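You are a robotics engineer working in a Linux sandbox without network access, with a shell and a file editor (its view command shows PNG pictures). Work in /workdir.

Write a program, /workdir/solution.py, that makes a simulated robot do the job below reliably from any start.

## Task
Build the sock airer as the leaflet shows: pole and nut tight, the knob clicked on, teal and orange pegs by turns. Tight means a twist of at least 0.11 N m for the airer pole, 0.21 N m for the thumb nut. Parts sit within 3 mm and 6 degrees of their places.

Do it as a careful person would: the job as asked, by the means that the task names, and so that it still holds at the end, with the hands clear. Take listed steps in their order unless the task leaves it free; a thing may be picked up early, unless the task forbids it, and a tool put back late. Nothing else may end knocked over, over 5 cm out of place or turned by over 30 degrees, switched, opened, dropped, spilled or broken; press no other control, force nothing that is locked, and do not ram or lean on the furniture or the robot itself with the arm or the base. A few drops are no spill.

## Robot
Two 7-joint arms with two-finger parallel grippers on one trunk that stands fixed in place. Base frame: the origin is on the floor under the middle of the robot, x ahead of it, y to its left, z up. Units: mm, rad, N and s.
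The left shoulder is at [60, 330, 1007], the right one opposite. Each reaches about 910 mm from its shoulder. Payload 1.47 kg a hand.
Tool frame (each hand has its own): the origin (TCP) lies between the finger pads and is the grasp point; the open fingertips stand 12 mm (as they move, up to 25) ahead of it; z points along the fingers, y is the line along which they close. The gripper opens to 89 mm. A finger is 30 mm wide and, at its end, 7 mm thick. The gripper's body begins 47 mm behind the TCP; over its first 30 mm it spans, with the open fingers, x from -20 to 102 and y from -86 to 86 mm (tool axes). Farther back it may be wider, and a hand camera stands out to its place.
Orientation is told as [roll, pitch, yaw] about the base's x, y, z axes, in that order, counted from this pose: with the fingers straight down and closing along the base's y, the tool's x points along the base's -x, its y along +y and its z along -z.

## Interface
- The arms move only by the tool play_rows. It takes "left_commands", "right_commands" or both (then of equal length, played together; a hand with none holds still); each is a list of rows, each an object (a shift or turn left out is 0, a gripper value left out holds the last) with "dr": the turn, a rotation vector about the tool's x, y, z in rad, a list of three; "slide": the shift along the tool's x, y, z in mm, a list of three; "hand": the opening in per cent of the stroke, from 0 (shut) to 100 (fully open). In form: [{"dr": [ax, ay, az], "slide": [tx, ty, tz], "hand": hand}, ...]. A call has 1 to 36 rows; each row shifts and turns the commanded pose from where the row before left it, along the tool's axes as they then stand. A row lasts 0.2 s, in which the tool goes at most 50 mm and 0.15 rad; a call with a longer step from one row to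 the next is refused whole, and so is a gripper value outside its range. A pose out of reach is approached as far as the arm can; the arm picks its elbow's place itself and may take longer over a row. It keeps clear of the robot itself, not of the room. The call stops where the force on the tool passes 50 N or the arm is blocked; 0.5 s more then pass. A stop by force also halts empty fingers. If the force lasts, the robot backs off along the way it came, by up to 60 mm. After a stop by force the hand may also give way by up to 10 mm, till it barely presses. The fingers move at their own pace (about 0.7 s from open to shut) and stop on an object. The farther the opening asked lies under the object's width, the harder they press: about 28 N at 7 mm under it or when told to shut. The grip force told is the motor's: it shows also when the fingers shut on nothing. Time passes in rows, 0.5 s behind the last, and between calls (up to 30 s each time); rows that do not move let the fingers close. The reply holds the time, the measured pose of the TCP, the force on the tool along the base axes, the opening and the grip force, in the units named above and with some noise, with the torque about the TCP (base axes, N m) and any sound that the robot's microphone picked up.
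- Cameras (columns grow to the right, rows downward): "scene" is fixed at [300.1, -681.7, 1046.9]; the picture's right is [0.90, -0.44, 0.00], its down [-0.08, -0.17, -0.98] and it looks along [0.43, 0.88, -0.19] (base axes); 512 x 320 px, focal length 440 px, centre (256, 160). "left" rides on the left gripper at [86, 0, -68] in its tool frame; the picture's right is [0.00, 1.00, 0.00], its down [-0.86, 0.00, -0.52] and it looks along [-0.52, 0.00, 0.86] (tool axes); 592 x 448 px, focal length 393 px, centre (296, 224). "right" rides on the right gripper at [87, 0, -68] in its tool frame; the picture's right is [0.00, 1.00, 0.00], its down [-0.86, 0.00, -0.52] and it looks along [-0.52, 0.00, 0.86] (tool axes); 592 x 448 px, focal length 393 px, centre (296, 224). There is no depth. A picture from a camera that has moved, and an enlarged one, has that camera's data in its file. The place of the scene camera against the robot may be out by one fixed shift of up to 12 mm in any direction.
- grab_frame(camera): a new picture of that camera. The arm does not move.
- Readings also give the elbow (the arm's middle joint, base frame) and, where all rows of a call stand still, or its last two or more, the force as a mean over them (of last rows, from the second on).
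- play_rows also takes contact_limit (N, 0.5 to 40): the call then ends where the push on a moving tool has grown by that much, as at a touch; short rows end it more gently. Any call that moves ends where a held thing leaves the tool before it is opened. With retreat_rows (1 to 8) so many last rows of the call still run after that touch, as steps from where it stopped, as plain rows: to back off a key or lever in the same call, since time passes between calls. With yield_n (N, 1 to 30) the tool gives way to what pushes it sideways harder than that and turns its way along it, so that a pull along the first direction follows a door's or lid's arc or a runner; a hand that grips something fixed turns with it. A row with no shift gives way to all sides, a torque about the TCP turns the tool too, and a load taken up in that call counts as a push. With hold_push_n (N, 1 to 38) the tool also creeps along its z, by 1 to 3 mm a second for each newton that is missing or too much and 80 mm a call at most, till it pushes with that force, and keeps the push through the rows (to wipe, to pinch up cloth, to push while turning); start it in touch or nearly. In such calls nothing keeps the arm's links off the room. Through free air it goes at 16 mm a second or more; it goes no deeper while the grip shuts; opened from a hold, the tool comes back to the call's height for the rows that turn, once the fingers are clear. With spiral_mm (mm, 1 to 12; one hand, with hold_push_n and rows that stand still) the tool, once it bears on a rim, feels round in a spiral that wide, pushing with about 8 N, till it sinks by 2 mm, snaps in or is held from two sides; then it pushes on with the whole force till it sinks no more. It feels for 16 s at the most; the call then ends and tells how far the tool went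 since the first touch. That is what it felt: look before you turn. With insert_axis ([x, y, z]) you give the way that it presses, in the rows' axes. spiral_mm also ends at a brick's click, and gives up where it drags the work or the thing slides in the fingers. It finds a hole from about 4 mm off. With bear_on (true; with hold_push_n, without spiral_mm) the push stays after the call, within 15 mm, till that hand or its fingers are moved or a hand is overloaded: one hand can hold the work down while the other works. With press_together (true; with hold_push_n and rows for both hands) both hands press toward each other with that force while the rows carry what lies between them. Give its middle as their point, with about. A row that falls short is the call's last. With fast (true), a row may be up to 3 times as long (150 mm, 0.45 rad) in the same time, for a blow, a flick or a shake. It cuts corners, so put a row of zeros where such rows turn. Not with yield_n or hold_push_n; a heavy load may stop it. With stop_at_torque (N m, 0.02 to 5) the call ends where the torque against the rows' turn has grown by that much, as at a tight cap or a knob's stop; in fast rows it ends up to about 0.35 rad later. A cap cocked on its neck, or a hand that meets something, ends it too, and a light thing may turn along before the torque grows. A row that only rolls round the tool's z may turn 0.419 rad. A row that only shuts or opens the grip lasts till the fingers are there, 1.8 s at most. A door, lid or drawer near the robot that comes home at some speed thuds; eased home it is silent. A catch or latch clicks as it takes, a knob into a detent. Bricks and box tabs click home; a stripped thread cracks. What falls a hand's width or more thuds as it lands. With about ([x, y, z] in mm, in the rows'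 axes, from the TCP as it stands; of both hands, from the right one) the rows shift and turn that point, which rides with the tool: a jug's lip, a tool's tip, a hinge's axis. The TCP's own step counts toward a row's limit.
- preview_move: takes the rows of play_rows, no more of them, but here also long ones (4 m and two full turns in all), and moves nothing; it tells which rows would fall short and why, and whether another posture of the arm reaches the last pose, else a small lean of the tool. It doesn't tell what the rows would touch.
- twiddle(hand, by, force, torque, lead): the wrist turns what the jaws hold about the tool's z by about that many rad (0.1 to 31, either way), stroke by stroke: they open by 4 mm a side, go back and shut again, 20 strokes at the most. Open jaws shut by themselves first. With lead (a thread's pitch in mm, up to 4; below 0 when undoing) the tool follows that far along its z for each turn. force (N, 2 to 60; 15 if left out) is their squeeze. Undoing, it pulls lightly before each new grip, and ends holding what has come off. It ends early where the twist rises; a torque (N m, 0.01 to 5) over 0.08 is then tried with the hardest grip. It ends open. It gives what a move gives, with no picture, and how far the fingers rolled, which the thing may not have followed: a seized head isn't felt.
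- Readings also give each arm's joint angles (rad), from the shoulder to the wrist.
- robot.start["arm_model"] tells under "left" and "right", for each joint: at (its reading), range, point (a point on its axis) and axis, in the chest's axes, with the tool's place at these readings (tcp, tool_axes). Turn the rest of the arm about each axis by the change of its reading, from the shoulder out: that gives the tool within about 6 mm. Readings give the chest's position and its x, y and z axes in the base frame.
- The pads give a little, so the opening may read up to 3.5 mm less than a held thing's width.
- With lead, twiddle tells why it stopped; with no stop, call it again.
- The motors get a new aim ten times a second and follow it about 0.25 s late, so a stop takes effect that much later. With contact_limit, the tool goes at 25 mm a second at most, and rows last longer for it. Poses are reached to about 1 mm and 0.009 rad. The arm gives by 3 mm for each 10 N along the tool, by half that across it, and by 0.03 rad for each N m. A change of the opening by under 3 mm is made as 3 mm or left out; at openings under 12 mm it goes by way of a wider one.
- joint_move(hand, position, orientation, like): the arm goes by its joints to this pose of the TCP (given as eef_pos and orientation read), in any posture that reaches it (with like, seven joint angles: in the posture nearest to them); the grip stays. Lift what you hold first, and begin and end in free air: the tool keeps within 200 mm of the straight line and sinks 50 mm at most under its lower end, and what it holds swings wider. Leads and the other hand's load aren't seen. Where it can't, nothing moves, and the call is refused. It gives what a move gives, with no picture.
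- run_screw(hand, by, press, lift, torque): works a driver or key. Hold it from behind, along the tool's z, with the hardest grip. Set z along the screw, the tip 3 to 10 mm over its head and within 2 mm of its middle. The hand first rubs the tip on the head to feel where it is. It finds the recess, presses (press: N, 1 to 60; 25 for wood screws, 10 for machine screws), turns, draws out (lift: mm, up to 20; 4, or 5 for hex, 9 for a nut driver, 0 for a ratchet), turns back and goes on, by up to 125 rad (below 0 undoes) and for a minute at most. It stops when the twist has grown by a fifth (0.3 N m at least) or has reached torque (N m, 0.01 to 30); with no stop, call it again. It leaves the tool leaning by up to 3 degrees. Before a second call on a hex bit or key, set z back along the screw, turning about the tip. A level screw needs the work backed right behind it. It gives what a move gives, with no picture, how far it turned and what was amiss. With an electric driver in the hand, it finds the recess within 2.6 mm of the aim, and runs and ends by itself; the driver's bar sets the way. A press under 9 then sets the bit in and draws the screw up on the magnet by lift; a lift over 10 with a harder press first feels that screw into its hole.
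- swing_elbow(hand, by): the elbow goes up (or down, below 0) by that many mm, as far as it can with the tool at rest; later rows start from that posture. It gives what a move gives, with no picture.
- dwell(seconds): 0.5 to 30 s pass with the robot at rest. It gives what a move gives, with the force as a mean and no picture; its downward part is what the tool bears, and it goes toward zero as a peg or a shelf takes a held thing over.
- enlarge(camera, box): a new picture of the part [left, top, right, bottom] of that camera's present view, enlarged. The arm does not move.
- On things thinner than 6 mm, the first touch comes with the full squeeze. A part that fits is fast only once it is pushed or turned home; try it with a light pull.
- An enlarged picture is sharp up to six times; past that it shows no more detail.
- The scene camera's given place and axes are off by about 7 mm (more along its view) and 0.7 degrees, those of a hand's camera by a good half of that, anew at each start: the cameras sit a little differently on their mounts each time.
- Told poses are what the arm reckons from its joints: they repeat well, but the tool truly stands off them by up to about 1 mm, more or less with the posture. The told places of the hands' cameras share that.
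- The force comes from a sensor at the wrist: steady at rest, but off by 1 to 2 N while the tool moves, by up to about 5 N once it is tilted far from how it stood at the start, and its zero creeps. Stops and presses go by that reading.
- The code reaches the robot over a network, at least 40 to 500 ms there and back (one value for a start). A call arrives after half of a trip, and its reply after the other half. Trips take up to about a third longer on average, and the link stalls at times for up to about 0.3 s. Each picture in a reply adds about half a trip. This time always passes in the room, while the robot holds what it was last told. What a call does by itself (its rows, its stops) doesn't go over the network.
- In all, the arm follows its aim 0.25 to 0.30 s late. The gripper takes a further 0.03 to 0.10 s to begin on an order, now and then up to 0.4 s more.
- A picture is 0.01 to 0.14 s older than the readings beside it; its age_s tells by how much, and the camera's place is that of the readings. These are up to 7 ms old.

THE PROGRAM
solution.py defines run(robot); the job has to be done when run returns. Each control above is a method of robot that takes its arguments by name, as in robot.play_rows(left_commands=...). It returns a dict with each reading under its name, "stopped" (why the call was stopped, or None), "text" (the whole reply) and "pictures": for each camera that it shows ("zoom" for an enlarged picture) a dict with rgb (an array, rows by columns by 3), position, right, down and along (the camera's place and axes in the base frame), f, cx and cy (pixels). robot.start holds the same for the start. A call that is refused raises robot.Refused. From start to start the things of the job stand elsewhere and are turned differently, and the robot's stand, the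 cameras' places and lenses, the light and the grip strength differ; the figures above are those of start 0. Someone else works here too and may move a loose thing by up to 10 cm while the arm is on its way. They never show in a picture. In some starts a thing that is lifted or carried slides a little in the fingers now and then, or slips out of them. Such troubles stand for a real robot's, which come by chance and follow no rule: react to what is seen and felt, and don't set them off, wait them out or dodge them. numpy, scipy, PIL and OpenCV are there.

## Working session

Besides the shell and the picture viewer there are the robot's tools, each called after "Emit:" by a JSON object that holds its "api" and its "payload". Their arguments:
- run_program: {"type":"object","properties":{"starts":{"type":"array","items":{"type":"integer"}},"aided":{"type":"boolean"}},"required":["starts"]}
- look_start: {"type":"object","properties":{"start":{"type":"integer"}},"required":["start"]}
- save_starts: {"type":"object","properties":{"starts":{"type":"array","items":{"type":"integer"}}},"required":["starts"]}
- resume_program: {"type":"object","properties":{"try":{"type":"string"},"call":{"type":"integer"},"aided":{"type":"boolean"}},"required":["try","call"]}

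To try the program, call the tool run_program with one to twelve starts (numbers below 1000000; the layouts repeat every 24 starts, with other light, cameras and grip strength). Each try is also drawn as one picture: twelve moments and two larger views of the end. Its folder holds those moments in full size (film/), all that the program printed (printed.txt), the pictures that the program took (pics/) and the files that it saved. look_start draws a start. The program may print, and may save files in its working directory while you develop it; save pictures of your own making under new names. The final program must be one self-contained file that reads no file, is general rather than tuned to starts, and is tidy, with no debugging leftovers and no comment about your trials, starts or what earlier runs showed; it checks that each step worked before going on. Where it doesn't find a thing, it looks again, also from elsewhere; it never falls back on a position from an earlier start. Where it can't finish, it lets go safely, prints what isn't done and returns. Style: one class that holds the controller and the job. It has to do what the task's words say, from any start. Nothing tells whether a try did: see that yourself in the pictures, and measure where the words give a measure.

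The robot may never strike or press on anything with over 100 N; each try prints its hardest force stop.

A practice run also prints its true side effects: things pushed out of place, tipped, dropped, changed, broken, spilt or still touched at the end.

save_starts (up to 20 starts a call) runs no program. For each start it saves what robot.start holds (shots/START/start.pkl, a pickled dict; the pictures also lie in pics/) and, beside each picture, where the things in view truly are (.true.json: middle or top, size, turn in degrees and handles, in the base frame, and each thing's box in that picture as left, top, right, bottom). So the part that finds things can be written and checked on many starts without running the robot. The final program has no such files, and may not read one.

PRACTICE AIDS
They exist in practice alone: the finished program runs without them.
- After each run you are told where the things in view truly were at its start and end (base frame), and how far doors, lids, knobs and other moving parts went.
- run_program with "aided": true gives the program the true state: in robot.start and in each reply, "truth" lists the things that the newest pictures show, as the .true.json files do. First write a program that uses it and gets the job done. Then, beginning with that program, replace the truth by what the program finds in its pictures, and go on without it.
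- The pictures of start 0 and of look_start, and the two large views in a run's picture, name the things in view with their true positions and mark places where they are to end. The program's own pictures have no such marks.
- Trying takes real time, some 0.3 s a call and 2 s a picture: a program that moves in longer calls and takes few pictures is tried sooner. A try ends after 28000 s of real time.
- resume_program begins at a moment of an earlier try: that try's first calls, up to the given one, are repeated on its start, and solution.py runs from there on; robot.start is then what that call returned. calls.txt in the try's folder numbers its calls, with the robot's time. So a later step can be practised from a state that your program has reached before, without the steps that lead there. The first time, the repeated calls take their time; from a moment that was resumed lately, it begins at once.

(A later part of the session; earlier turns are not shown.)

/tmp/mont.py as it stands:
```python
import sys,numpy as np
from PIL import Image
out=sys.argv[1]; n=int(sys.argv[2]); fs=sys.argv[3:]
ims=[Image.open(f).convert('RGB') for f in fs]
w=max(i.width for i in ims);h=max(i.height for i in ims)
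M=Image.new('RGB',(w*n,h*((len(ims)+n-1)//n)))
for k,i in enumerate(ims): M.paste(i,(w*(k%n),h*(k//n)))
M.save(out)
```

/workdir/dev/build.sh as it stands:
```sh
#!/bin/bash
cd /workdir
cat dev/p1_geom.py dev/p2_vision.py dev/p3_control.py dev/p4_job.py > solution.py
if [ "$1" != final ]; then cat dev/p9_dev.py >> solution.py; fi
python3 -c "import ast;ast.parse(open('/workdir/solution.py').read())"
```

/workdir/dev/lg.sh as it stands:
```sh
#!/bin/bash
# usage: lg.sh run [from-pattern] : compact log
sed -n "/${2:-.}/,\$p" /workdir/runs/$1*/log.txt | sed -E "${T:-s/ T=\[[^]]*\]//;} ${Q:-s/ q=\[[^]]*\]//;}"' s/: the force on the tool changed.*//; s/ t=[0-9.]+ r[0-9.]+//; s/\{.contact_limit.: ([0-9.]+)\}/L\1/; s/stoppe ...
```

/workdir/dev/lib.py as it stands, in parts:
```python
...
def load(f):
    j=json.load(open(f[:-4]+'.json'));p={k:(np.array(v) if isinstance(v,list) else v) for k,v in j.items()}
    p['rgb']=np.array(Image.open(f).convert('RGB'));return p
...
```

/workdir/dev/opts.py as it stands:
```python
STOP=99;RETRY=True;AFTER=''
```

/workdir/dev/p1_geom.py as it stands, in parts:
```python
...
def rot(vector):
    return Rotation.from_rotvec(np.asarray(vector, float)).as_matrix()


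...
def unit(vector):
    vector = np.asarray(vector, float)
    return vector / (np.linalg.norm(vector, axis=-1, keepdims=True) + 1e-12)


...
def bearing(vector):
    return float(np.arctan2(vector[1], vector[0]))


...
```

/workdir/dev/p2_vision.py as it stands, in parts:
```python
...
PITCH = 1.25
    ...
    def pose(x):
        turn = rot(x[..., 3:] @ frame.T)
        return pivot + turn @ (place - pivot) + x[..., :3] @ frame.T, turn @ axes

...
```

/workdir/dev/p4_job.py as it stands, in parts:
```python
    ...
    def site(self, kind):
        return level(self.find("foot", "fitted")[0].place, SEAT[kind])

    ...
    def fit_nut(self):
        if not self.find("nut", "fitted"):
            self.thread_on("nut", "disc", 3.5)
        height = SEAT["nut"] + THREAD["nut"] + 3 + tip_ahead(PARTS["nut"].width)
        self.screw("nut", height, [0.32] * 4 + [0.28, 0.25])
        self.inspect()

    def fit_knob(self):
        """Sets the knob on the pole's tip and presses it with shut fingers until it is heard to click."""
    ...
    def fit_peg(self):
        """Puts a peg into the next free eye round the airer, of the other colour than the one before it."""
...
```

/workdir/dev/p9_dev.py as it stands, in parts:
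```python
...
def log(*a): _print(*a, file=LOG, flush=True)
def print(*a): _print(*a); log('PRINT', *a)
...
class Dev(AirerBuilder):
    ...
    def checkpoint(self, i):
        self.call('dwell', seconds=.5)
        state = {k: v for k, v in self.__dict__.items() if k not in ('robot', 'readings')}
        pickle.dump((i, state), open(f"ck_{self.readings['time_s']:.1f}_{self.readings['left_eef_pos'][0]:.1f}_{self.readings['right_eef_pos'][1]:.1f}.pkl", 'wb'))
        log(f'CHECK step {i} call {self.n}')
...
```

View /workdir/runs/028_start28/film.png

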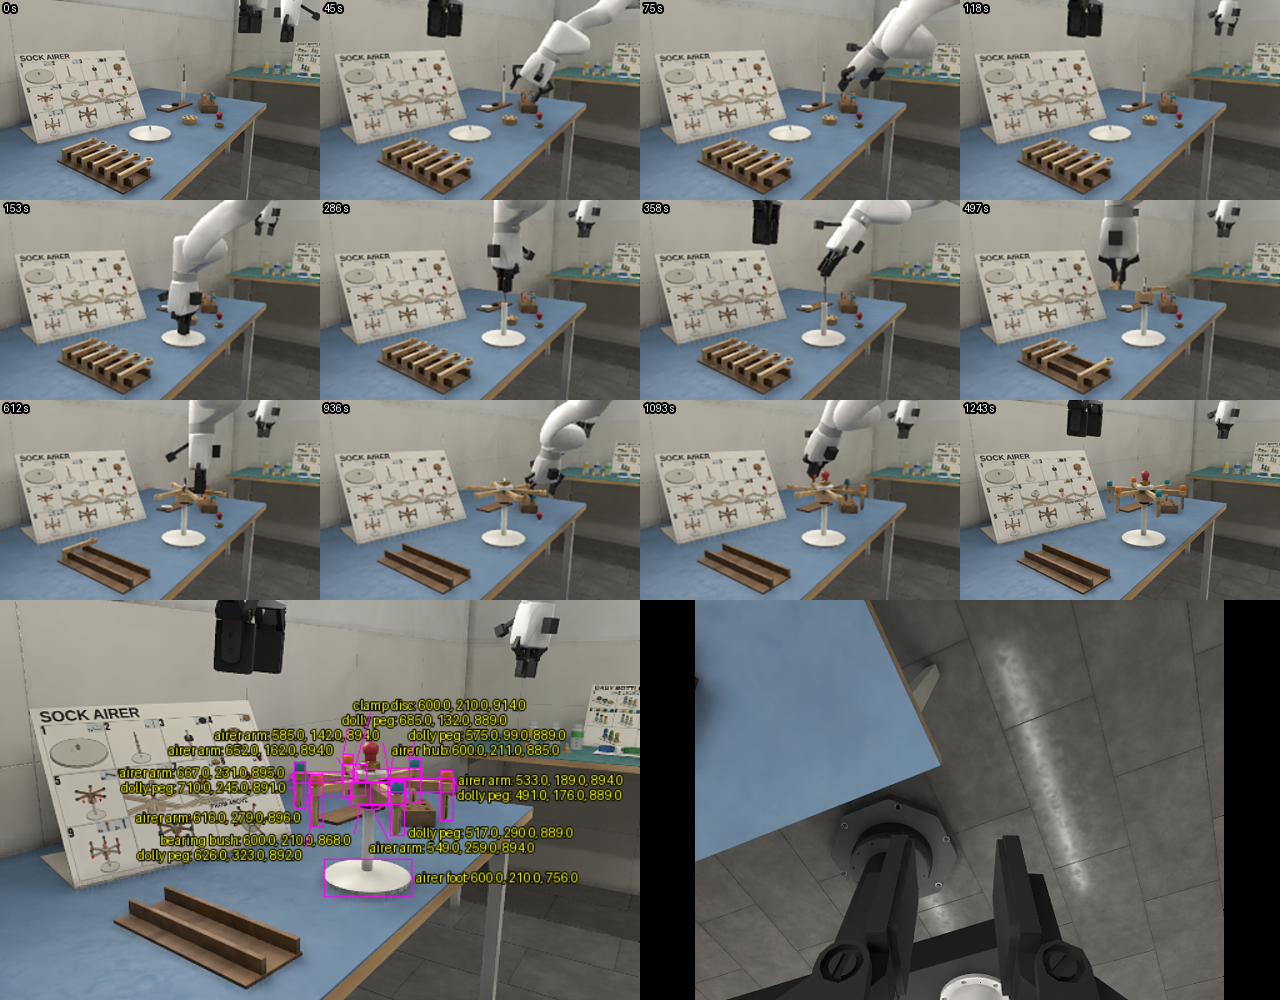

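```bash
cd /workdir && cat > dev/exp.py <<'E'
def truth(tag):
    r=d.robot.grab_frame(camera='scene')
    c=d.site('foot')
    log('  TRUTH',tag, sorted((round(np.degrees(bearing(np.array(x['centre'])-c))),x['name'][-3:],x['centre'][2],x['tilt']) for x in r['truth'] if x['name'] in('airer arm','dolly peg') and x['centre'][2]>850), [(x['name'][-4:],x['centre'],x['tilt'],x['yaw']) for x in r['truth'] if x['name'] in('airer pole','airer foot','thumb nut','airer hub','clamp disc')])
oc=d.call
def call(control,**k):
    r=oc(control,**k)
    if control=='twiddle' or 'hold_push_n' in k: truth(control)
    return r
d.call=call
truth('start')
d.fit_nut(); truth('nut')
d.fit_knob(); truth('knob')
d.fit_peg(); truth('peg')
E
echo "STOP=0;RETRY=False;AFTER=open('/workdir/dev/exp.py').read()" > dev/opts.py; dev/build.sh
```

```text
(no output)
```

Emit:
{"api": "resume_program", "payload": {"try": "028_start28", "call": 294, "aided": true}}

```text
start 28: the program ran to its end; ended at 1013 s after 79 calls; force stops 0; side effects: none; picture: runs/029_start28/film.png
truly, at the start (base frame, mm): airer foot middle [714.0, 235.0, 756.0], turned -98.0 degrees; bearing bush middle [824.0, -127.0, 753.0], turned -96.0 degrees; airer hub middle [660.0, 46.0, 752.0], turned -112.0 degrees; airer arm middle [574.0, 493.0, 762.0], turned -95.0 degrees; dolly peg middle [644.0, -147.0, 781.0], turned -58.0 degrees; airer arm middle [616.0, 489.0, 762.0], turned -95.0 degrees; dolly peg middle [665.0, -181.0, 781.0], turned -58.0 degrees; airer arm middle [657.0, 485.0, 762.0], turned -95.0 degrees; dolly peg middle [686.0, -215.0, 781.0], turned -58.0 degrees; airer arm middle [699.0, 481.0, 762.0], turned -95.0 degrees; dolly peg middle [678.0, -126.0, 781.0],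 turned -58.0 degrees; airer arm middle [741.0, 478.0, 762.0], turned -95.0 degrees; dolly peg middle [699.0, -160.0, 781.0], turned -58.0 degrees; airer arm middle [783.0, 474.0, 762.0], turned -95.0 degrees; dolly peg middle [720.0, -194.0, 781.0], turned -58.0 degrees; clamp disc middle [831.0, -62.0, 753.0], turned -96.0 degrees
truly, at the end (base frame, mm): airer foot middle [600.0, 210.0, 756.0], turned -103.0 degrees; bearing bush middle [600.0, 210.0, 868.0], turned -102.0 degrees; airer hub middle [600.0, 211.0, 885.0], turned -103.0 degrees; airer arm middle [652.0, 163.0, 894.0], turned -43.0 degrees; dolly peg middle [644.0, -147.0, 781.0], turned -58.0 degrees; airer arm middle [584.0, 142.0, 894.0], turned -103.0 degrees; dolly peg middle [490.0, 175.0, 889.0], turned -39.0 degrees; airer arm middle [616.0, 279.0, 895.0], turned 77.0 degrees; dolly peg middle [686.0, -215.0, 781.0], turned -58.0 degrees; airer arm middle [548.0, 258.0, 895.0], turned 137.0 degrees; dolly peg middle [678.0, -126.0, 781.0], turned -58.0 degrees; airer arm middle [533.0, 189.0, 894.0], turned -162.0 degrees; airer arm middle [667.0, 232.0, 895.0], turned 17.0 degrees; clamp disc middle [600.0, 211.0, 914.0], turned -97.0 degrees; airer pole middle [600.0, 210.0, 851.0], turned -62.0 degrees; thumb nut middle [600.0, 210.0, 926.0], turned -133.0 degrees
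/workdir/runs/028_start28/ck_707.5_539.6_208.7.pkl 0.09720000000002274
    ~~~~^^^^^^^^^^^^^^^^^^^^^^^^^^^^^^^^
  File "<string>", line 14, in <module>
  File "solution.py", line 1365, in fit_peg
    super().fit_peg(); self.checkpoint(self.step)
                       ~~~~~~~~~~~~~~~^^^^^^^^^^^
  File "solution.py", line 1360, in checkpoint
    pickle.dump((i, state), open(f"ck_{self.readings['time_s']:.1f}_{self.readings['left_eef_pos'][0]:.1f}_{self.readings['right_eef_pos'][1]:.1f}.pkl", 'wb'))
    ~~~~~~~~~~~^^^^^^^^^^^^^^^^^^^^^^^^^^^^^^^^^^^^^^^^^^^^^^^^^^^^^^^^^^^^^^^^^^^^^^^^^^^^^^^^^^^^^^^^^^^^^^^^^^^^^^^^^^^^^^^^^^^^^^^^^^^^^^^^^^^^^^^^^^^^^^^^
_pickle.PicklingError: Can't pickle <function call at 0x7f177a0a3ba0>: import of module '<run_path>' failed

real 568 cpu 3
```

```bash
cd /workdir && grep -E "TRUTH|twidd|hold_push" runs/029_start28/log.txt | sed -E 's/ q=\[[^]]*\]//; s/\.0\b//g' | cut -c1-420; find runs/029_start28 -name 'ck_*' -size -2k -delete
```

```text
  TRUTH start [(-163, 'arm', 892, 2), (-102, 'arm', 892, 2), (-41, 'arm', 892, 2), (19, 'arm', 892, 2), (77, 'arm', 892, 2), (136, 'arm', 892, 2)] [('foot', [600, 210, 756], 0, -103), (' hub', [600, 211, 885], 0, -103), ('disc', [600, 210, 914], 0, -96)]
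#321 t=824.4 r169.3 twidd0 l p=[600.5, 210, 952.1] F=[0.5, 0.9, -0.3] T=[-0.12, 0.07, 0.01] w=44.5  {'by': 25, 'torque': 0.32} fingers rolled: 19.024 strokes: 7
  TRUTH twiddle [(-163, 'arm', 892, 2), (-102, 'arm', 892, 2), (-41, 'arm', 892, 2), (18, 'arm', 892, 2), (77, 'arm', 892, 2), (137, 'arm', 892, 2)] [('foot', [600, 210, 756], 0, -103), (' hub', [600, 211, 885], 0, -103), ('disc', [600, 210, 914], 0, -96)]
#322 t=890.5 r157.1 twidd0 l p=[599.8, 210, 949] F=[0.5, 0.9, -0.2] T=[-0.12, 0.08, 0.03] w=44.5  {'by': 25, 'torque': 0.32} fingers rolled: 15.359 strokes: 6
  TRUTH twiddle [(-163, 'arm', 893, 2), (-102, 'arm', 893, 2), (-41, 'arm', 893, 2), (18, 'arm', 893, 2), (77, 'arm', 893, 2), (137, 'arm', 893, 2)] [('foot', [600, 210, 756], 0, -103), (' hub', [600, 211, 885], 0, -102), ('disc', [600, 210, 915], 0, -96)]
#323 t=928.2 r92.5 twidd0 l p=[600.2, 210, 948.2] F=[0.2, 1, -0.4] T=[-0.15, 0.04, 0.02] w=44.5  {'by': 25, 'torque': 0.32} fingers rolled: 4.032 strokes: 4 stopped: the twist at the wrist rose to the torque asked for
  TRUTH twiddle [(-164, 'arm', 894, 0), (-103, 'arm', 894, 0), (-42, 'arm', 894, 1), (19, 'arm', 895, 1), (77, 'arm', 895, 1), (136, 'arm', 894, 1)] [('foot', [600, 210, 756], 0, -103), (' hub', [600, 211, 885], 0, -103), ('disc', [600, 211, 914], 0, -97)]
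  TRUTH nut [(-164, 'arm', 894, 0), (-103, 'arm', 894, 0), (-42, 'arm', 894, 1), (19, 'arm', 895, 1), (77, 'arm', 895, 1), (136, 'arm', 894, 1)] [('foot', [600, 210, 756], 0, -103), (' hub', [600, 211, 885], 0, -103), ('disc', [600, 211, 914], 0, -97)]
#347 t=973 r7.6 play_13 l p=[601.8, 208.9, 988.4] F=[-4.2, 3.6, 20.9] T=[-0.13, 0.21, 0.01] w=0  {'hold_push_n': 20} heard: snap
  TRUTH play_rows [(-164, 'arm', 894, 1), (-102, 'arm', 894, 0), (-42, 'arm', 894, 1), (18, 'arm', 895, 1), (77, 'arm', 895, 1), (136, 'arm', 895, 1)] [('foot', [600, 210, 756], 0, -103), (' hub', [600, 211, 885], 0, -103), ('disc', [600, 210, 914], 0, -97)]
  TRUTH knob [(-164, 'arm', 894, 1), (-103, 'arm', 894, 0), (-42, 'arm', 894, 1), (18, 'arm', 895, 2), (77, 'arm', 895, 1), (137, 'arm', 895, 1)] [('foot', [600, 210, 756], 0, -103), (' hub', [600, 211, 885], 0, -103), ('disc', [600, 211, 914], 0, -97)]
```

```bash
cd /workdir && grep -n -E "twiddle" runs/029_start28/calls.txt | cut -c1-150; grep -n -E "twiddle" runs/028_start28/calls.txt | cut -c1-150; grep -h "twidd" runs/028_start*/log.txt | grep 0.32 | sed -E 's/.* T=(\[[^]]*\]).*rolled:/\1/' | cut -c1-70 | awk '{printf "%s | ", $0} /stopped/{print ""}' | sed 's/stopped: the twist.*//; s/strokes: //g'
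```

```text
93:93 285.8 s twiddle
322:322 824.4 s twiddle
324:324 890.5 s twiddle
326:326 928.2 s twiddle
93:93 285.8 s twiddle
318:318 820.3 s twiddle
319:319 885.9 s twiddle
320:320 923.6 s twiddle
[-0.1, 0.07, 0.02] 19.024 7 | [-0.14, 0.06, 0.02] 15.359 6 | [-0.11, 0.07, 0.01] 4.032 4 
[0.01, -0.08, -0.01] 19.024 7 | [-0.06, -0.05, 0.0] 15.359 6 | [-0.03, 0.0, -0.01] 3.979 4 
[-0.04, -0.02, 0.0] 19.024 7 | [-0.03, 0.0, 0.01] 15.359 6 | [-0.01, -0.02, -0.01] 3.613 4 
[0.06, 0.07, 0.02] 19.024 7 | [0.1, 0.08, 0.01] 15.359 6 | [0.04, 0.06, 0.01] 4.049 4 
[0.05, -0.07, 0.01] 18.5 7 | [0.13, -0.1, 0.0] 15.708 6 | [0.14, -0.09, 0.0] 4.032 4 
[-0.06, 0.03, -0.03] 18.5 7 | [-0.08, 0.03, -0.03] 15.708 6 | [-0.1, -0.02, -0.03] 4.171 4 
[-0.03, 0.0, 0.0] 18.5 7 | [-0.04, 0.05, 0.01] 15.708 6 | [-0.05, 0.05, 0.0] 3.595 4 
[-0.22, 0.08, 0.0] 19.024 7 | [-0.25, 0.04, -0.01] 15.359 6 | [-0.22, 0.09, 0.0] 3.962 4 
[-0.17, -0.18, 0.01] 19.024 7 | [-0.1, -0.19, 0.01] 15.359 6 | [-0.15, -0.2, 0.01] 4.049 4 
[0.01, 0.0, 0.01] 19.024 7 | [0.0, 0.01, 0.0] 15.359 6 | [-0.01, -0.04, 0.0] 3.56 4 
```

```bash
cd /workdir && sed -n 318,326p runs/029_start28/calls.txt; cat > dev/exp.py <<'E'
def truth(tag):
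    r=d.robot.grab_frame(camera='scene'); r2=d.robot.grab_frame(camera='left')
    c=d.site('foot'); T={(x['name'],tuple(x['centre'])):x for x in r['truth']+r2['truth']}.values()
    log('  TRUTH',tag, sorted((round(np.degrees(bearing(np.array(x['centre'])-c))),x['centre'][2],x['tilt']) for x in T if x['name'] in('airer arm',) and x['centre'][2]>850), [(x['name'][-4:],x['centre'][2],x['tilt'],x['yaw']) for x in T if x['name'] in('airer pole','airer foot','thumb nut','airer hub','clamp disc')])
d.readings.update(d.robot.start); h='left'; d.aim[h]=d.pose(h)[1]
truth('start')
for tq in (0.1,0.16,0.21,0.25,0.29,0.33,0.4):
    r=d.call('twiddle',hand=h,by=8.0 if tq==.1 else 2.0,force=60.0,torque=tq,lead=PITCH); truth(tq)
    if tq in (.25,.33):
        d.call('dwell',seconds=30); truth('wait')
E
python3 - <<'E'
p='/workdir/dev/p9_dev.py';s=open(p).read()
s=s.replace("if k not in ('robot', 'readings')","if k not in ('robot', 'readings', 'call')")
open(p,'w').write(s)
E
dev/build.sh
```

```text
318 750.6 s enlarge
319 752.2 s play_rows
320 753.4 s play_rows
321 755.4 s play_rows
322 824.4 s twiddle
323 824.5 s grab_frame
324 890.5 s twiddle
325 890.6 s grab_frame
326 928.2 s twiddle
```

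Emit:
{"api": "resume_program", "payload": {"try": "029_start28", "call": 324, "aided": true}}

```text
start 28: the program ran to its end; ended at 1072 s after 29 calls; force stops 0; side effects: none; picture: runs/030_start28/film.png
truly, at the start (base frame, mm): airer foot middle [714.0, 235.0, 756.0], turned -98.0 degrees; bearing bush middle [824.0, -127.0, 753.0], turned -96.0 degrees; airer hub middle [660.0, 46.0, 752.0], turned -112.0 degrees; airer arm middle [574.0, 493.0, 762.0], turned -95.0 degrees; dolly peg middle [644.0, -147.0, 781.0], turned -58.0 degrees; airer arm middle [616.0, 489.0, 762.0], turned -95.0 degrees; dolly peg middle [665.0, -181.0, 781.0], turned -58.0 degrees; airer arm middle [657.0, 485.0, 762.0], turned -95.0 degrees; dolly peg middle [686.0, -215.0, 781.0], turned -58.0 degrees; airer arm middle [699.0, 481.0, 762.0], turned -95.0 degrees; dolly peg middle [678.0, -126.0, 781.0], turned -58.0 degrees; airer arm middle [741.0, 478.0, 762.0], turned -95.0 degrees; dolly peg middle [699.0, -160.0, 781.0], turned -58.0 degrees; airer arm middle [783.0, 474.0, 762.0], turned -95.0 degrees; dolly peg middle [720.0, -194.0, 781.0], turned -58.0 degrees; clamp disc middle [831.0, -62.0, 753.0], turned -96.0 degrees
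truly, at the end (base frame, mm): airer foot middle [600.0, 210.0, 756.0], turned -103.0 degrees; bearing bush middle [600.0, 210.0, 868.0], turned -102.0 degrees; airer hub middle [600.0, 211.0, 885.0], turned -103.0 degrees; airer arm middle [652.0, 163.0, 894.0], turned -43.0 degrees; dolly peg middle [644.0, -147.0, 781.0], turned -58.0 degrees; airer arm middle [584.0, 142.0, 894.0], turned -103.0 degrees; airer arm middle [615.0, 279.0, 896.0], turned 78.0 degrees; airer arm middle [549.0, 258.0, 895.0], turned 137.0 degrees; dolly peg middle [678.0, -126.0, 781.0], turned -58.0 degrees; airer arm middle [533.0, 190.0, 894.0], turned -163.0 degrees; airer arm middle [667.0, 232.0, 896.0], turned 18.0 degrees; clamp disc middle [600.0, 210.0, 914.0], turned -97.0 degrees; airer pole middle [600.0, 210.0, 851.0], turned -62.0 degrees; thumb nut middle [600.0, 210.0, 926.0], turned -134.0 degrees; top knob middle [585.0, -67.0, 755.0], turned -101.0 degrees; arm rest middle [680.0, 499.0, 752.0], turned -95.0 degrees
/workdir/runs/028_start28/ck_972.0_599.5_-499.8.pkl 16.597199999999955
real 227 cpu 1
```

```bash
cd /workdir && grep -E "TRUTH|twidd|hold_push" runs/030_start28/log.txt | sed -E 's/ q=\[[^]]*\]//; s/\.0\b//g; s/ F=.*T=/ T=/' | cut -c1-300
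```

```text
  TRUTH start [(-163, 893, 2), (-102, 893, 2), (-41, 893, 2), (18, 893, 2), (77, 893, 2), (137, 893, 2)] [('foot', 756, 0, -103), (' hub', 885, 0, -102), ('disc', 915, 0, -96), ('pole', 851, 0, -61), (' nut', 927, 0, 108)]
#348 t=927.8 r65.9 twidd0 l p=[600.1, 210.3, 947.7] T=[-0.13, 0.05, 0.02] w=44.5  {'by': 8, 'torque': 0.1} fingers rolled: 3.595 strokes: 4 stopped: the twist at the wrist rose to the torque asked for
  TRUTH 0.1 [(-153, 894, 0), (-92, 894, 0), (-31, 894, 0), (29, 895, 1), (87, 895, 1), (147, 895, 1)] [('foot', 756, 0, -103), (' hub', 885, 0, -92), ('disc', 914, 0, -86), ('pole', 851, 0, -51), (' nut', 926, 0, -104)]
#349 t=941.1 r18.8 twidd0 l p=[600.2, 210.1, 947.7] T=[-0.13, 0.05, 0.01] w=44.5  {'by': 2, 'torque': 0.16} fingers rolled: 0.017 strokes: 2 stopped: the twist at the wrist rose to the torque asked for
  TRUTH 0.16 [(-163, 894, 1), (-102, 894, 0), (-42, 894, 0), (18, 895, 1), (78, 895, 1), (137, 895, 1)] [('foot', 756, 0, -103), (' hub', 885, 0, -102), ('disc', 914, 0, -97), ('pole', 851, 0, -61), (' nut', 926, 0, -111)]
#350 t=954.3 r19.8 twidd0 l p=[600.2, 210, 947.7] T=[-0.18, 0.04, 0.01] w=44.5  {'by': 2, 'torque': 0.21} fingers rolled: 0.017 strokes: 2 stopped: the twist at the wrist rose to the torque asked for
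  TRUTH 0.21 [(-162, 894, 1), (-101, 894, 0), (-40, 894, 0), (19, 895, 1), (79, 895, 1), (138, 895, 1)] [('foot', 756, 0, -103), (' hub', 885, 0, -101), ('disc', 914, 0, -95), ('pole', 851, 0, -60), (' nut', 926, 0, -117)]
#351 t=967.8 r20.4 twidd0 l p=[600.4, 210, 947.7] T=[-0.12, 0.08, 0.02] w=44.5  {'by': 2, 'torque': 0.25} fingers rolled: 0.017 strokes: 2 stopped: the twist at the wrist rose to the torque asked for
  TRUTH 0.25 [(-161, 894, 1), (-100, 894, 0), (-40, 894, 1), (21, 895, 1), (80, 895, 2), (139, 895, 1)] [('foot', 756, 0, -103), (' hub', 885, 0, -100), ('disc', 914, 0, -94), ('pole', 851, 0, -59), (' nut', 926, 0, -125)]
  TRUTH wait [(-161, 894, 1), (-100, 894, 0), (-40, 894, 1), (21, 895, 1), (80, 895, 2), (139, 895, 1)] [('foot', 756, 0, -103), (' hub', 885, 0, -100), ('disc', 914, 0, -94), ('pole', 851, 0, -59), (' nut', 926, 0, -125)]
#353 t=1012 r21.3 twidd0 l p=[600.4, 209.9, 947.8] T=[-0.12, 0.05, 0.02] w=44.5  {'by': 2, 'torque': 0.29} fingers rolled: 0.017 strokes: 2 stopped: the twist at the wrist rose to the torque asked for
  TRUTH 0.29 [(-163, 894, 1), (-103, 894, 0), (-42, 894, 1), (18, 895, 2), (78, 895, 2), (137, 895, 1)] [('foot', 756, 0, -103), (' hub', 885, 0, -103), ('disc', 914, 0, -97), ('pole', 851, 0, -62), (' nut', 926, 0, -131)]
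#354 t=1025 r21.4 twidd0 l p=[600.5, 209.9, 947.8] T=[-0.14, 0.03, 0.02] w=44.5  {'by': 2, 'torque': 0.33} fingers rolled: 0.017 strokes: 2 stopped: the twist at the wrist rose to the torque asked for
  TRUTH 0.33 [(-163, 894, 1), (-103, 894, 0), (-42, 894, 1), (18, 896, 2), (78, 896, 2), (137, 895, 1)] [('foot', 756, 0, -103), (' hub', 885, 0, -103), ('disc', 914, 0, -97), ('pole', 851, 0, -62), (' nut', 926, 0, -132)]
  TRUTH wait [(-163, 894, 1), (-103, 894, 0), (-42, 894, 1), (18, 896, 2), (78, 896, 2), (137, 895, 1)] [('foot', 756, 0, -103), (' hub', 885, 0, -103), ('disc', 914, 0, -97), ('pole', 851, 0, -62), (' nut', 926, 0, -132)]
#356 t=1071.4 r25.2 twidd0 l p=[600.3, 209.4, 947.8] T=[-0.17, 0.06, 0.01] w=44.8  {'by': 2, 'torque': 0.4} fingers rolled: 0.489 strokes: 2 stopped: the twist at the wrist rose to the torque asked for
  TRUTH 0.4 [(-163, 894, 1), (-103, 894, 0), (-42, 894, 1), (18, 896, 2), (78, 896, 2), (137, 895, 1)] [('foot', 756, 0, -103), (' hub', 885, 0, -103), ('disc', 914, 0, -97), ('pole', 851, 0, -62), (' nut', 926, 0, -134)]
```

```bash
cd /workdir
W=170 dev/lg.sh 028_start31 "STEP fit the bush" | grep -v "^#.*play_[0-9] " | head -36; echo; W=170 dev/lg.sh 028_start33 "STEP fit the bush" | head -14; echo; W=150 dev/lg.sh 028_start33 | grep -E "FIT.*arm|INSPECT" | tail -14; python3 /tmp/mont.py /tmp/a.png 2 runs/028_start30/fit_0489_peg.jpg runs/028_start30/fit_0516_peg.jpg $(ls runs/028_start33/fit_*_arm.jpg | tail -9 | sed -n '4p;6p')
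```

```text
STEP fit the bush
 TAKE left bush [790. -38. 748.] 0.75
#115 play_23 l p=[787.8, -32.9, 853.8] F=[0.4, -0.3, 0.8] w=88.8 
 FIT #116 bush sup=0.90 at [790.03 -39.63 748. ] d=[ 0.03 -1.63 0. ] turn=[0. 0. 0.] z=[0. 0.]
#123 play_29 l p=[569.2, 190.9, 984.9] F=[0.0, -0.2, 0.8] w=31.2 held=[575.23 188.45 953.6 ] 
#124 play_23 l p=[539.0, 560.3, 1079.6] F=[-0.2, -0.6, 0.6] w=31.2 held=[ 526.63 554.28 1050.74] 
#125 joint0 l p=[539.0, 560.3, 1079.6] F=[-0.2, -0.6, 0.6] w=31.2 held=[ 526.63 554.28 1050.74] 
PRINT Setback while trying to fit the bush: it found no way there; nothing moved.
RECOVER 
#126 play_32 r p=[581.1, 152.6, 1086.0] F=[0.4, 0.0, 0.2] w=88.3 held=[ 526.78 554.2 1050.72] 
 INSPECT [609.94 179.72 740. ] []
#128 play_32 r p=[540.9, -499.4, 1080.6] F=[0.0, 0.0, 0.3] w=88.3 held=[ 526.73 554.18 1050.74] 
#129 play_23 l p=[569.5, 191.4, 985.2] F=[-0.1, -0.7, 0.6] w=31.2 held=[575.44 188.95 953.88] 
#130 play_23 l p=[539.5, 560.1, 1080.7] F=[0.0, -0.4, 0.2] w=31.2 held=[ 527.16 554.3 1051.78] 
#131 joint0 l p=[539.9, 559.9, 1079.4] F=[0.1, -0.4, 0.5] w=31.2 held=[ 527.49 554.04 1050.53] 
#132 play_23 l p=[569.0, 191.9, 985.7] F=[-0.1, -0.4, 0.6] w=31.2 held=[575.05 189.51 954.4 ] 
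 FIT #134 bush sup=0.96 at [574.97 190.33 954.01] d=[-0.18 0.72 -0.49] turn=[0.54 0.09 0.46] z=[-0.1 -1.25]
 FIT #135 pole sup=0.64 at [610.71 180.48 758. ] d=[0.76 0.76 0. ] turn=[0. 0. 0.] z=[-6.78 -1.69]
#138 play_32 l p=[604.5, 181.8, 947.9] F=[-0.1, -0.7, 0.7] w=31.2 held=[610.32 180.2 916.09] L6.0 stop 25
#141 play_32 l p=[605.2, 182.4, 948.5] F=[0.0, -0.7, 1.1] w=31.2 held=[611.08 180.78 916.71] L6.0 stop 6
#144 play_32 l p=[604.4, 181.8, 947.4] F=[-0.3, -0.6, 0.8] w=31.2 held=[610.21 180.15 915.59] L6.0 stop 6
#147 play_32 l p=[605.0, 180.8, 948.2] F=[-0.2, -0.5, 0.9] w=31.2 held=[610.88 179.16 916.41] L6.0 stop 6
#150 play_32 l p=[604.6, 182.8, 948.5] F=[-0.3, -0.8, 1.5] w=31.2 held=[610.55 181.07 916.73] L6.0 stop 6
#153 play_32 l p=[604.2, 182.6, 948.1] F=[-0.3, -0.7, 1.2] w=31.2 held=[610.18 180.86 916.33] L6.0 stop 5
PRINT Setback while trying to fit the bush: the bush doesn't go home.
RECOVER 
#154 play_11 l p=[604.8, 182.0, 1049.0] F=[0.2, 0.0, 0.7] w=31.2 held=[ 610.78 180.25 1017.23] 
#155 play_22 l p=[541.5, 560.2, 1081.2] F=[0.1, -0.6, 0.7] w=31.2 held=[ 528.14 554.65 1052.24] 
#156 play_32 r p=[582.6, 153.4, 1085.7] F=[0.3, -0.2, 0.2] w=88.3 held=[ 528.14 554.55 1052.24] 
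 INSPECT [610.71 180.48 740. ] []
#158 play_32 r p=[539.4, -499.5, 1080.3] F=[0.1, -0.1, 0.1] w=88.3 held=[ 528.14 554.55 1052.14] 
#159 play_23 l p=[567.4, 192.0, 985.5] F=[0.4, -0.5, 0.6] w=31.2 held=[572.95 190.26 953.65] 
 FIT #161 bush sup=0.97 at [573.1 190.52 953.73] d=[ 0.15 0.17 -0.13] turn=[12.9 35.77 2.46] z=[ 45.5 -12.15]
 FIT #162 pole sup=0.67 at [610.71 180.31 758. ] d=[ 0.01 -0.17 0. ] turn=[0. 0. 0.] z=[-6.78 -1.69]
#168 play_32 l p=[603.8, 181.8, 947.2] F=[0.1, -0.5, 0.6] w=31.2 held=[610.62 179.72 915.48] L6.0 stop 24
#171 play_32 l p=[604.6, 182.8, 948.3] F=[-0.1, -0.2, 0.5] w=31.2 held=[611.45 180.72 916.58] L6.0 stop 5

STEP fit the bush
 TAKE left bush [826. 18. 748.] 0.75
#115 play_25 l p=[821.9, 22.6, 854.2] F=[0.6, -0.8, -0.8] w=88.8 
 FIT #116 bush sup=0.99 at [828.32 17.34 748. ] d=[ 2.32 -0.66 0. ] turn=[0. 0. 0.] z=[0. 0.]
#117 play_1 l p=[821.9, 22.7, 854.2] F=[0.6, -0.9, -0.9] w=45.6 
#118 play_5 l p=[827.8, 22.9, 802.2] F=[0.5, -0.9, -1.0] w=45.6 the left forearm leant on something, up to 20 N
#119 play_3 l p=[825.9, 21.2, 801.7] F=[0.6, -0.8, -0.9] w=45.6 the left forearm leant on something, up to 25 N
#120 play_3 l p=[826.4, 21.2, 802.4] F=[0.4, -0.8, -0.9] w=45.6 the left forearm leant on something, up to 38 N hardest press of base, trunk or arm so far: 38 N
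#121 play_3 l p=[827.7, 21.4, 802.9] F=[0.4, -0.9, -0.9] w=45.6 the left forearm leant on something, up to 52 N hardest press of base, trunk or arm so far: 52 N stops so 
PRINT Setback while trying to fit the bush: the left hand doesn't reach its place.
RECOVER 
#122 play_1 l p=[827.6, 21.4, 802.9] F=[0.3, -0.9, -0.8] w=55.7 hardest press of base, trunk or arm so far: 52 N stops so far: 1
#123 play_25 l p=[827.5, 20.6, 1050.2] F=[0.5, -0.7, -0.8] w=55.7 hardest press of base, trunk or arm so far: 52 N stops so far: 1
#124 play_23 l p=[541.4, 561.2, 1079.8] F=[0.5, 0.0, 0.5] w=55.7 hardest press of base, trunk or arm so far: 52 N stops so far: 1

 INSPECT [581.68 259.81 740. ] [('arm', 23), ('arm', 82), ('arm', 143), ('arm', -157), ('arm', -98), ('arm', -37)]
 FIT #405 arm sup=0.76 at [562.62 253.39 879. ] d=[-0.75 1.58 0. ] turn=[ 0. 0. 16.07] z=[0. 0.]
 FIT #426 arm sup=0.77 at [577.3 239.84 879. ] d=[-1.94 0.21 0. ] turn=[0. 0. 6.3] z=[0. 0.]
 FIT #446 arm sup=0.69 at [597.14 246.51 879. ] d=[-0.58 -0.78 0. ] turn=[0. 0. 7.59] z=[0. 0.]
 FIT #465 arm sup=0.55 at [599.41 268.14 879. ] d=[-0.93 1.03 0. ] turn=[ 0. 0. -13.1] z=[0. 0.]
 FIT #485 arm sup=0.48 at [585.55 278.65 879. ] d=[ 1.09 -0.64 0. ] turn=[ 0. 0. 13.76] z=[0. 0.]
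 INSPECT [581.85 259.46 740. ] [('arm', 23), ('teal peg', 23), ('arm', 83), ('arm', 143), ('arm', -157), ('orange peg', -157), ('arm', -97), ('teal pe
 FIT #496 arm sup=0.45 at [585.47 278.88 879. ] d=[ 1.17 -0.43 0. ] turn=[0. 0. 7.23] z=[0. 0.]
 INSPECT [581.85 259.46 740. ] [('arm', 23), ('teal peg', 23), ('arm', 83), ('arm', 143), ('arm', -157), ('orange peg', -157), ('arm', -97), ('teal pe
 FIT #507 arm sup=0.67 at [584.12 278.73 879. ] d=[-0.17 -0.58 0. ] turn=[ 0. 0. -23.45] z=[0. 0.]
 FIT #527 arm sup=0.49 at [565.59 271.6 879. ] d=[-0.3 0.1 0. ] turn=[ 0. 0. -11.71] z=[0. 0.]
 INSPECT [581.85 259.46 740. ] [('arm', 23), ('teal peg', 23), ('arm', 82), ('orange peg', 82), ('arm', 143), ('arm', -157), ('orange peg', -158), ('a
 FIT #538 arm sup=0.70 at [566.21 270.64 879. ] d=[ 0.23 -1. 0. ] turn=[ 0. 0. -15.45] z=[0. 0.]
 INSPECT [581.85 259.46 740. ] [('arm', 23), ('teal peg', 23), ('arm', 82), ('orange peg', 82), ('arm', 143), ('teal peg', 143), ('arm', -157), ('oran
```

View /tmp/a.png

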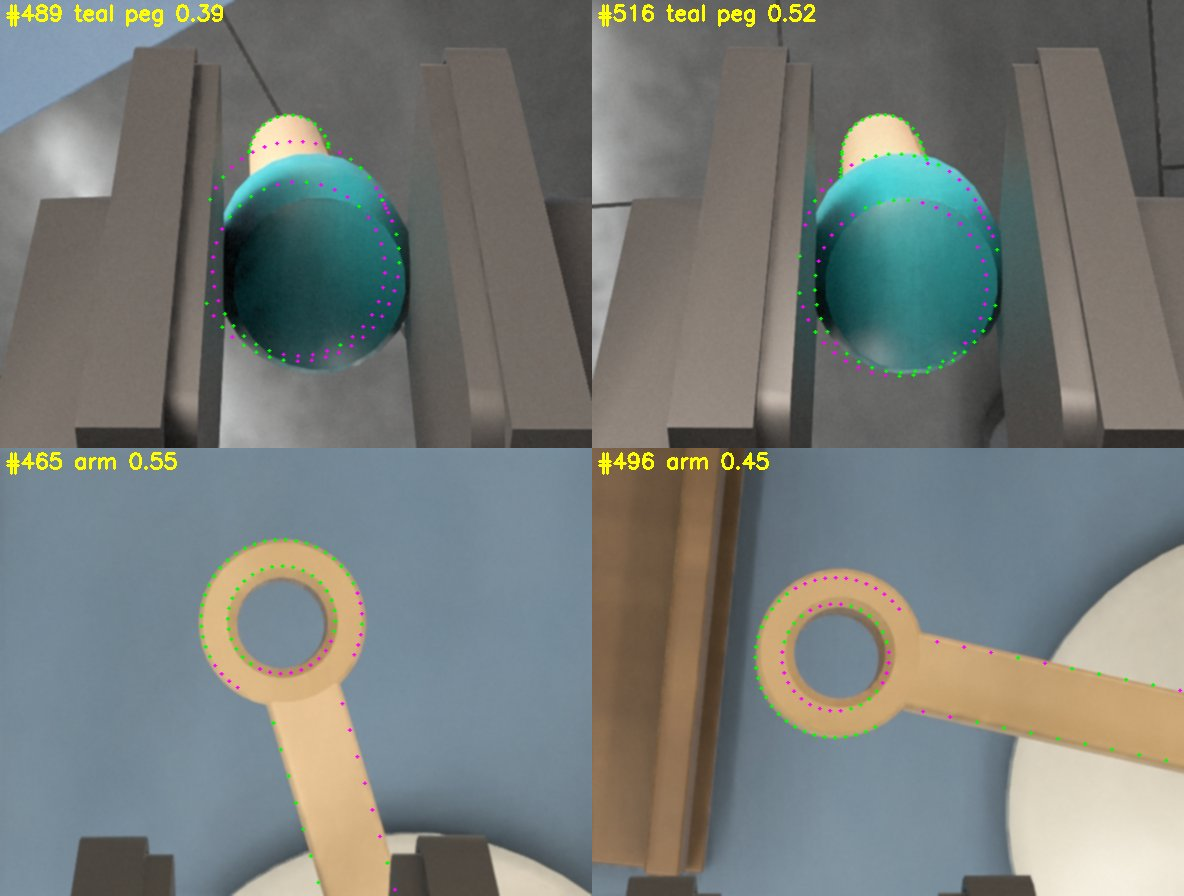

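```bash
cd /workdir && grep -l "leant" runs/028_*/log.txt; grep -E "^#(115|118|121) " runs/028_start33/log.txt | cut -c1-200; grep -E "^#(122|123|124) " runs/028_start31/log.txt | cut -c1-200; for s in 28 29 30 31 32 33 34 35 36 37 38 39; do echo -n "$s: unwinds $(grep -c joint0 runs/028_start$s/log.txt) with load $(grep joint0 runs/028_start$s/log.txt | grep -c held=); "; done; python3 - <<'E'
import pickle,numpy as np
np.set_printoptions(precision=2,suppress=True,linewidth=160)
s=pickle.load(open('/workdir/shots/9/start.pkl','rb'))
m=s['arm_model']['left']
for k,v in m.items(): print(k,np.array(v).round(2).tolist())
print(s['left_elbow'],s['chest position'])
E
ls runs/028_start33/film | head -20
```

```text
runs/028_start28/log.txt
runs/028_start29/log.txt
runs/028_start33/log.txt
#115 t=352.3 r4.0 play_25 l p=[821.9, 22.6, 854.2] F=[0.6, -0.8, -0.8] T=[0.03, -0.01, 0.03] w=88.8 q=[-0.1 1.2 0.8 1.1 -0.9 0.4 0.0]   
#118 t=355.5 r0.9 play_5 l p=[827.8, 22.9, 802.2] F=[0.5, -0.9, -1.0] T=[0.04, -0.04, 0.04] w=45.6 q=[-0.1 1.3 0.8 1.0 -0.9 0.3 -0.0]   the left forearm leant on something, up to 20 N
#121 t=359.1 r0.8 play_3 l p=[827.7, 21.4, 802.9] F=[0.4, -0.9, -0.9] T=[0.04, -0.05, 0.05] w=45.6 q=[-0.1 1.3 0.8 1.0 -0.9 0.3 0.0]   the left forearm leant on something, up to 52 N hardest press of 
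#122 t=362.1 r1.7 play_5 l p=[785.6, -35.1, 807.5] F=[0.3, -0.5, 0.5] T=[0.11, 0.04, 0.02] w=31.2 q=[-0.1 1.3 0.9 1.1 -1.1 0.4 0.1] held=[789.73 -40.13 776.2 ]  
#123 t=368.7 r5.5 play_29 l p=[569.2, 190.9, 984.9] F=[0.0, -0.2, 0.8] T=[0.07, 0.07, 0.01] w=31.2 q=[-1.8 0.3 2.0 2.4 -1.1 0.2 0.8] held=[575.23 188.45 953.6 ]  
#124 t=374.0 r6.0 play_23 l p=[539.0, 560.3, 1079.6] F=[-0.2, -0.6, 0.6] T=[0.08, -0.04, 0.02] w=31.2 q=[-1.6 0.6 1.6 1.6 -0.6 1.5 0.4] held=[ 526.63  554.28 1050.74]  
28: unwinds 5 with load 0; 29: unwinds 3 with load 0; 30: unwinds 3 with load 0; 31: unwinds 5 with load 2; 32: unwinds 8 with load 1; 33: unwinds 6 with load 1; 34: unwinds 4 with load 0; 35: unwinds 5 with load 0; 36: unwinds 4 with load 0; 37: unwinds 7 with load 0; 38: unwinds 4 with load 0; 39: unwinds 4 with load 1; at [0.88, -0.24, -0.39, 1.98, -0.09, 1.39, -2.63]
range [[-3.05, 3.05], [-2.02, 2.06], [-3.05, 3.05], [-0.05, 3.16], [-3.05, 3.05], [-1.66, 3.11], [-3.05, 3.05]]
point [[60.0, 330.0, 0.0], [60.0, 330.0, 0.0], [15.0, 384.1, 284.4], [60.5, 360.7, 296.1], [369.5, 194.2, 308.3], [369.5, 194.2, 308.3], [435.6, 156.9, 211.2]]
axis [[0.0, 0.0, -1.0], [0.77, 0.64, 0.0], [0.15, -0.18, -0.97], [0.48, 0.88, -0.09], [-0.86, 0.48, 0.19], [0.49, 0.87, 0.0], [0.0, -0.0, 1.0]]
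00_0s.png
01_44s.png
02_86s.png
03_115s.png
04_175s.png
05_317s.png
06_439s.png
07_613s.png
08_851s.png
09_1077s.png
10_1261s.png
11_1465s.pngTraceback (most recent call last):
  File "<stdin>", line 5, in <module>
numpy._core._exceptions._UFuncOutputCastingError: Cannot cast ufunc 'multiply' output from dtype('float64') to dtype('bool') with casting rule 'same_kind'
```

```bash
cd /workdir && for s in 28 29; do dev/lg.sh 028_start$s | grep -B2 -A1 "leant" | cut -c1-170| head -12; grep leant runs/028_start$s/log.txt | grep -o "q=[^]]*" | head -2; done; cat > /tmp/fk.py <<'E'
exec(open('/workdir/dev/lib.py').read())
s=pickle.load(open('/workdir/shots/9/start.pkl','rb'))
def fk(hand,q):
    m=s['arm_model'][hand];P=np.array(m['point'],float);A=np.array(m['axis'],float);tcp=np.array(m['tcp'],float)
    P=np.vstack([P,tcp]);A=np.vstack([A,[0,0,1]])
    for i in range(7):
        R=rot(unit(A[i])*(q[i]-m['at'][i]));P[i+1:]=P[i]+(P[i+1:]-P[i])@R.T;A[i+1:]=A[i+1:]@R.T
    return P+[0,0,1007],A
if __name__=='__main__':
    print(s['left_elbow'])
    for q in ([-0.1,1.3,0.8,1.0,-0.9,0.3,0.0],): print(fk('left',q)[0].round())
E
python3 /tmp/fk.py
```

```text
#428 play_5 l p=[716.9, -186.1, 854.0] F=[-0.1, 0.9, -0.7] w=27.5 
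#429 play_8 l p=[717.3, -186.8, 833.5] F=[0.3, 1.0, -0.6] w=27.5 L5.0 
#430 play_1 l p=[716.6, -186.9, 833.7] F=[0.4, 0.9, -0.2] w=17.6 the left forearm leant on something, up to 6 N
#431 play_8 l p=[717.5, -185.9, 877.5] F=[-0.1, 1.2, -0.6] w=17.6 held=[ 721.68 -192.83 787.78] the left forearm leant on something, up to 6 N
#432 play_34 l p=[574.2, 317.8, 1099.2] F=[0.2, 1.0, -0.8] w=17.6 held=[ 582.47 317.2 1009.5 ] 
q=[0.3 1.2 0.7 1.0 -0.2 0.3 -0.7
q=[0.3 1.2 0.7 1.0 -0.2 0.3 -0.6
#131 play_5 l p=[773.1, -63.5, 795.1] F=[-0.1, 0.3, 0.1] w=46.2 
#132 play_3 l p=[774.6, -63.5, 795.5] F=[-0.1, 0.2, -0.1] w=46.2 
#133 play_6 l p=[774.2, -64.7, 778.1] F=[-0.1, 0.3, 0.3] w=46.2 L5.0 the left forearm leant on something, up to 13 N
#134 play_1 l p=[773.8, -64.3, 778.1] F=[0.0, -0.4, 2.2] w=31.6 the left forearm leant on something, up to 6 N
#135 play_5 l p=[774.9, -62.3, 807.0] F=[0.0, 0.4, 0.2] w=31.6 held=[778.35 -66.22 776.9 ] the left forearm leant on something, up to 5 N
#136 play_30 l p=[569.6, 189.9, 984.1] F=[-0.1, 0.4, 0.2] w=31.6 held=[574.7 189.1 953.99] 
q=[0.2 1.2 0.5 1.1 0.1 0.3 -0.8
q=[0.2 1.2 0.5 1.1 0.1 0.3 -0.8
[60.8, 360.9, 1303.0]
[[  60.  330. 1007.]
 [  60.  330. 1007.]
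 [ 341.  358. 1085.]
 [ 354.  322. 1050.]
 [ 658.  174.  952.]
 [ 658.  174.  952.]
 [ 756.  101.  943.]
 [ 847.   37.  843.]]
```

```bash
cd /workdir && df -h /workdir | tail -1; du -sh runs; ls runs/028_start33/pics | grep zoom.png | tail -22 | tr '\n' ' '; ls runs/028_start33/ | grep fit_ | tail -22 | tr '\n' ' '; cat runs/028_start33/pics/$(ls runs/028_start33/pics | grep zoom.json | tail -1)
```

```text
/dev/vda        252G  2.3G   79G   3% /
785M	runs
454_zoom.png 466_zoom.png 475_zoom.png 476_zoom.png 488_zoom.png 496_zoom.png 497_zoom.png 507_zoom.png 516_zoom.png 517_zoom.png 527_zoom.png 536_zoom.png 537_zoom.png 548_zoom.png 549_zoom.png 559_zoom.png 560_zoom.png 570_zoom.png 580_zoom.png 581_zoom.png 591_zoom.png 592_zoom.png fit_0405_arm.jpg fit_0416_peg.jpg fit_0425_peg.jpg fit_0426_arm.jpg fit_0437_peg.jpg fit_0445_peg.jpg fit_0446_arm.jpg fit_0456_peg.jpg fit_0464_peg.jpg fit_0465_arm.jpg fit_0475_peg.jpg fit_0484_peg.jpg fit_0485_arm.jpg fit_0495_peg.jpg fit_0496_arm.jpg fit_0506_peg.jpg fit_0507_arm.jpg fit_0517_peg.jpg fit_0526_peg.jpg fit_0527_arm.jpg fit_0537_peg.jpg fit_0538_arm.jpg {"position": [483.4, 328.9, 1112.1], "right": [0.1508, -0.9885, 0.0028], "down": [-0.9885, -0.1508, -0.0028], "along": [0.0032, -0.0022, -1.0], "f": 1531.0, "cx": 253.2, "cy": 366.2, "age_s": 0.037}
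```

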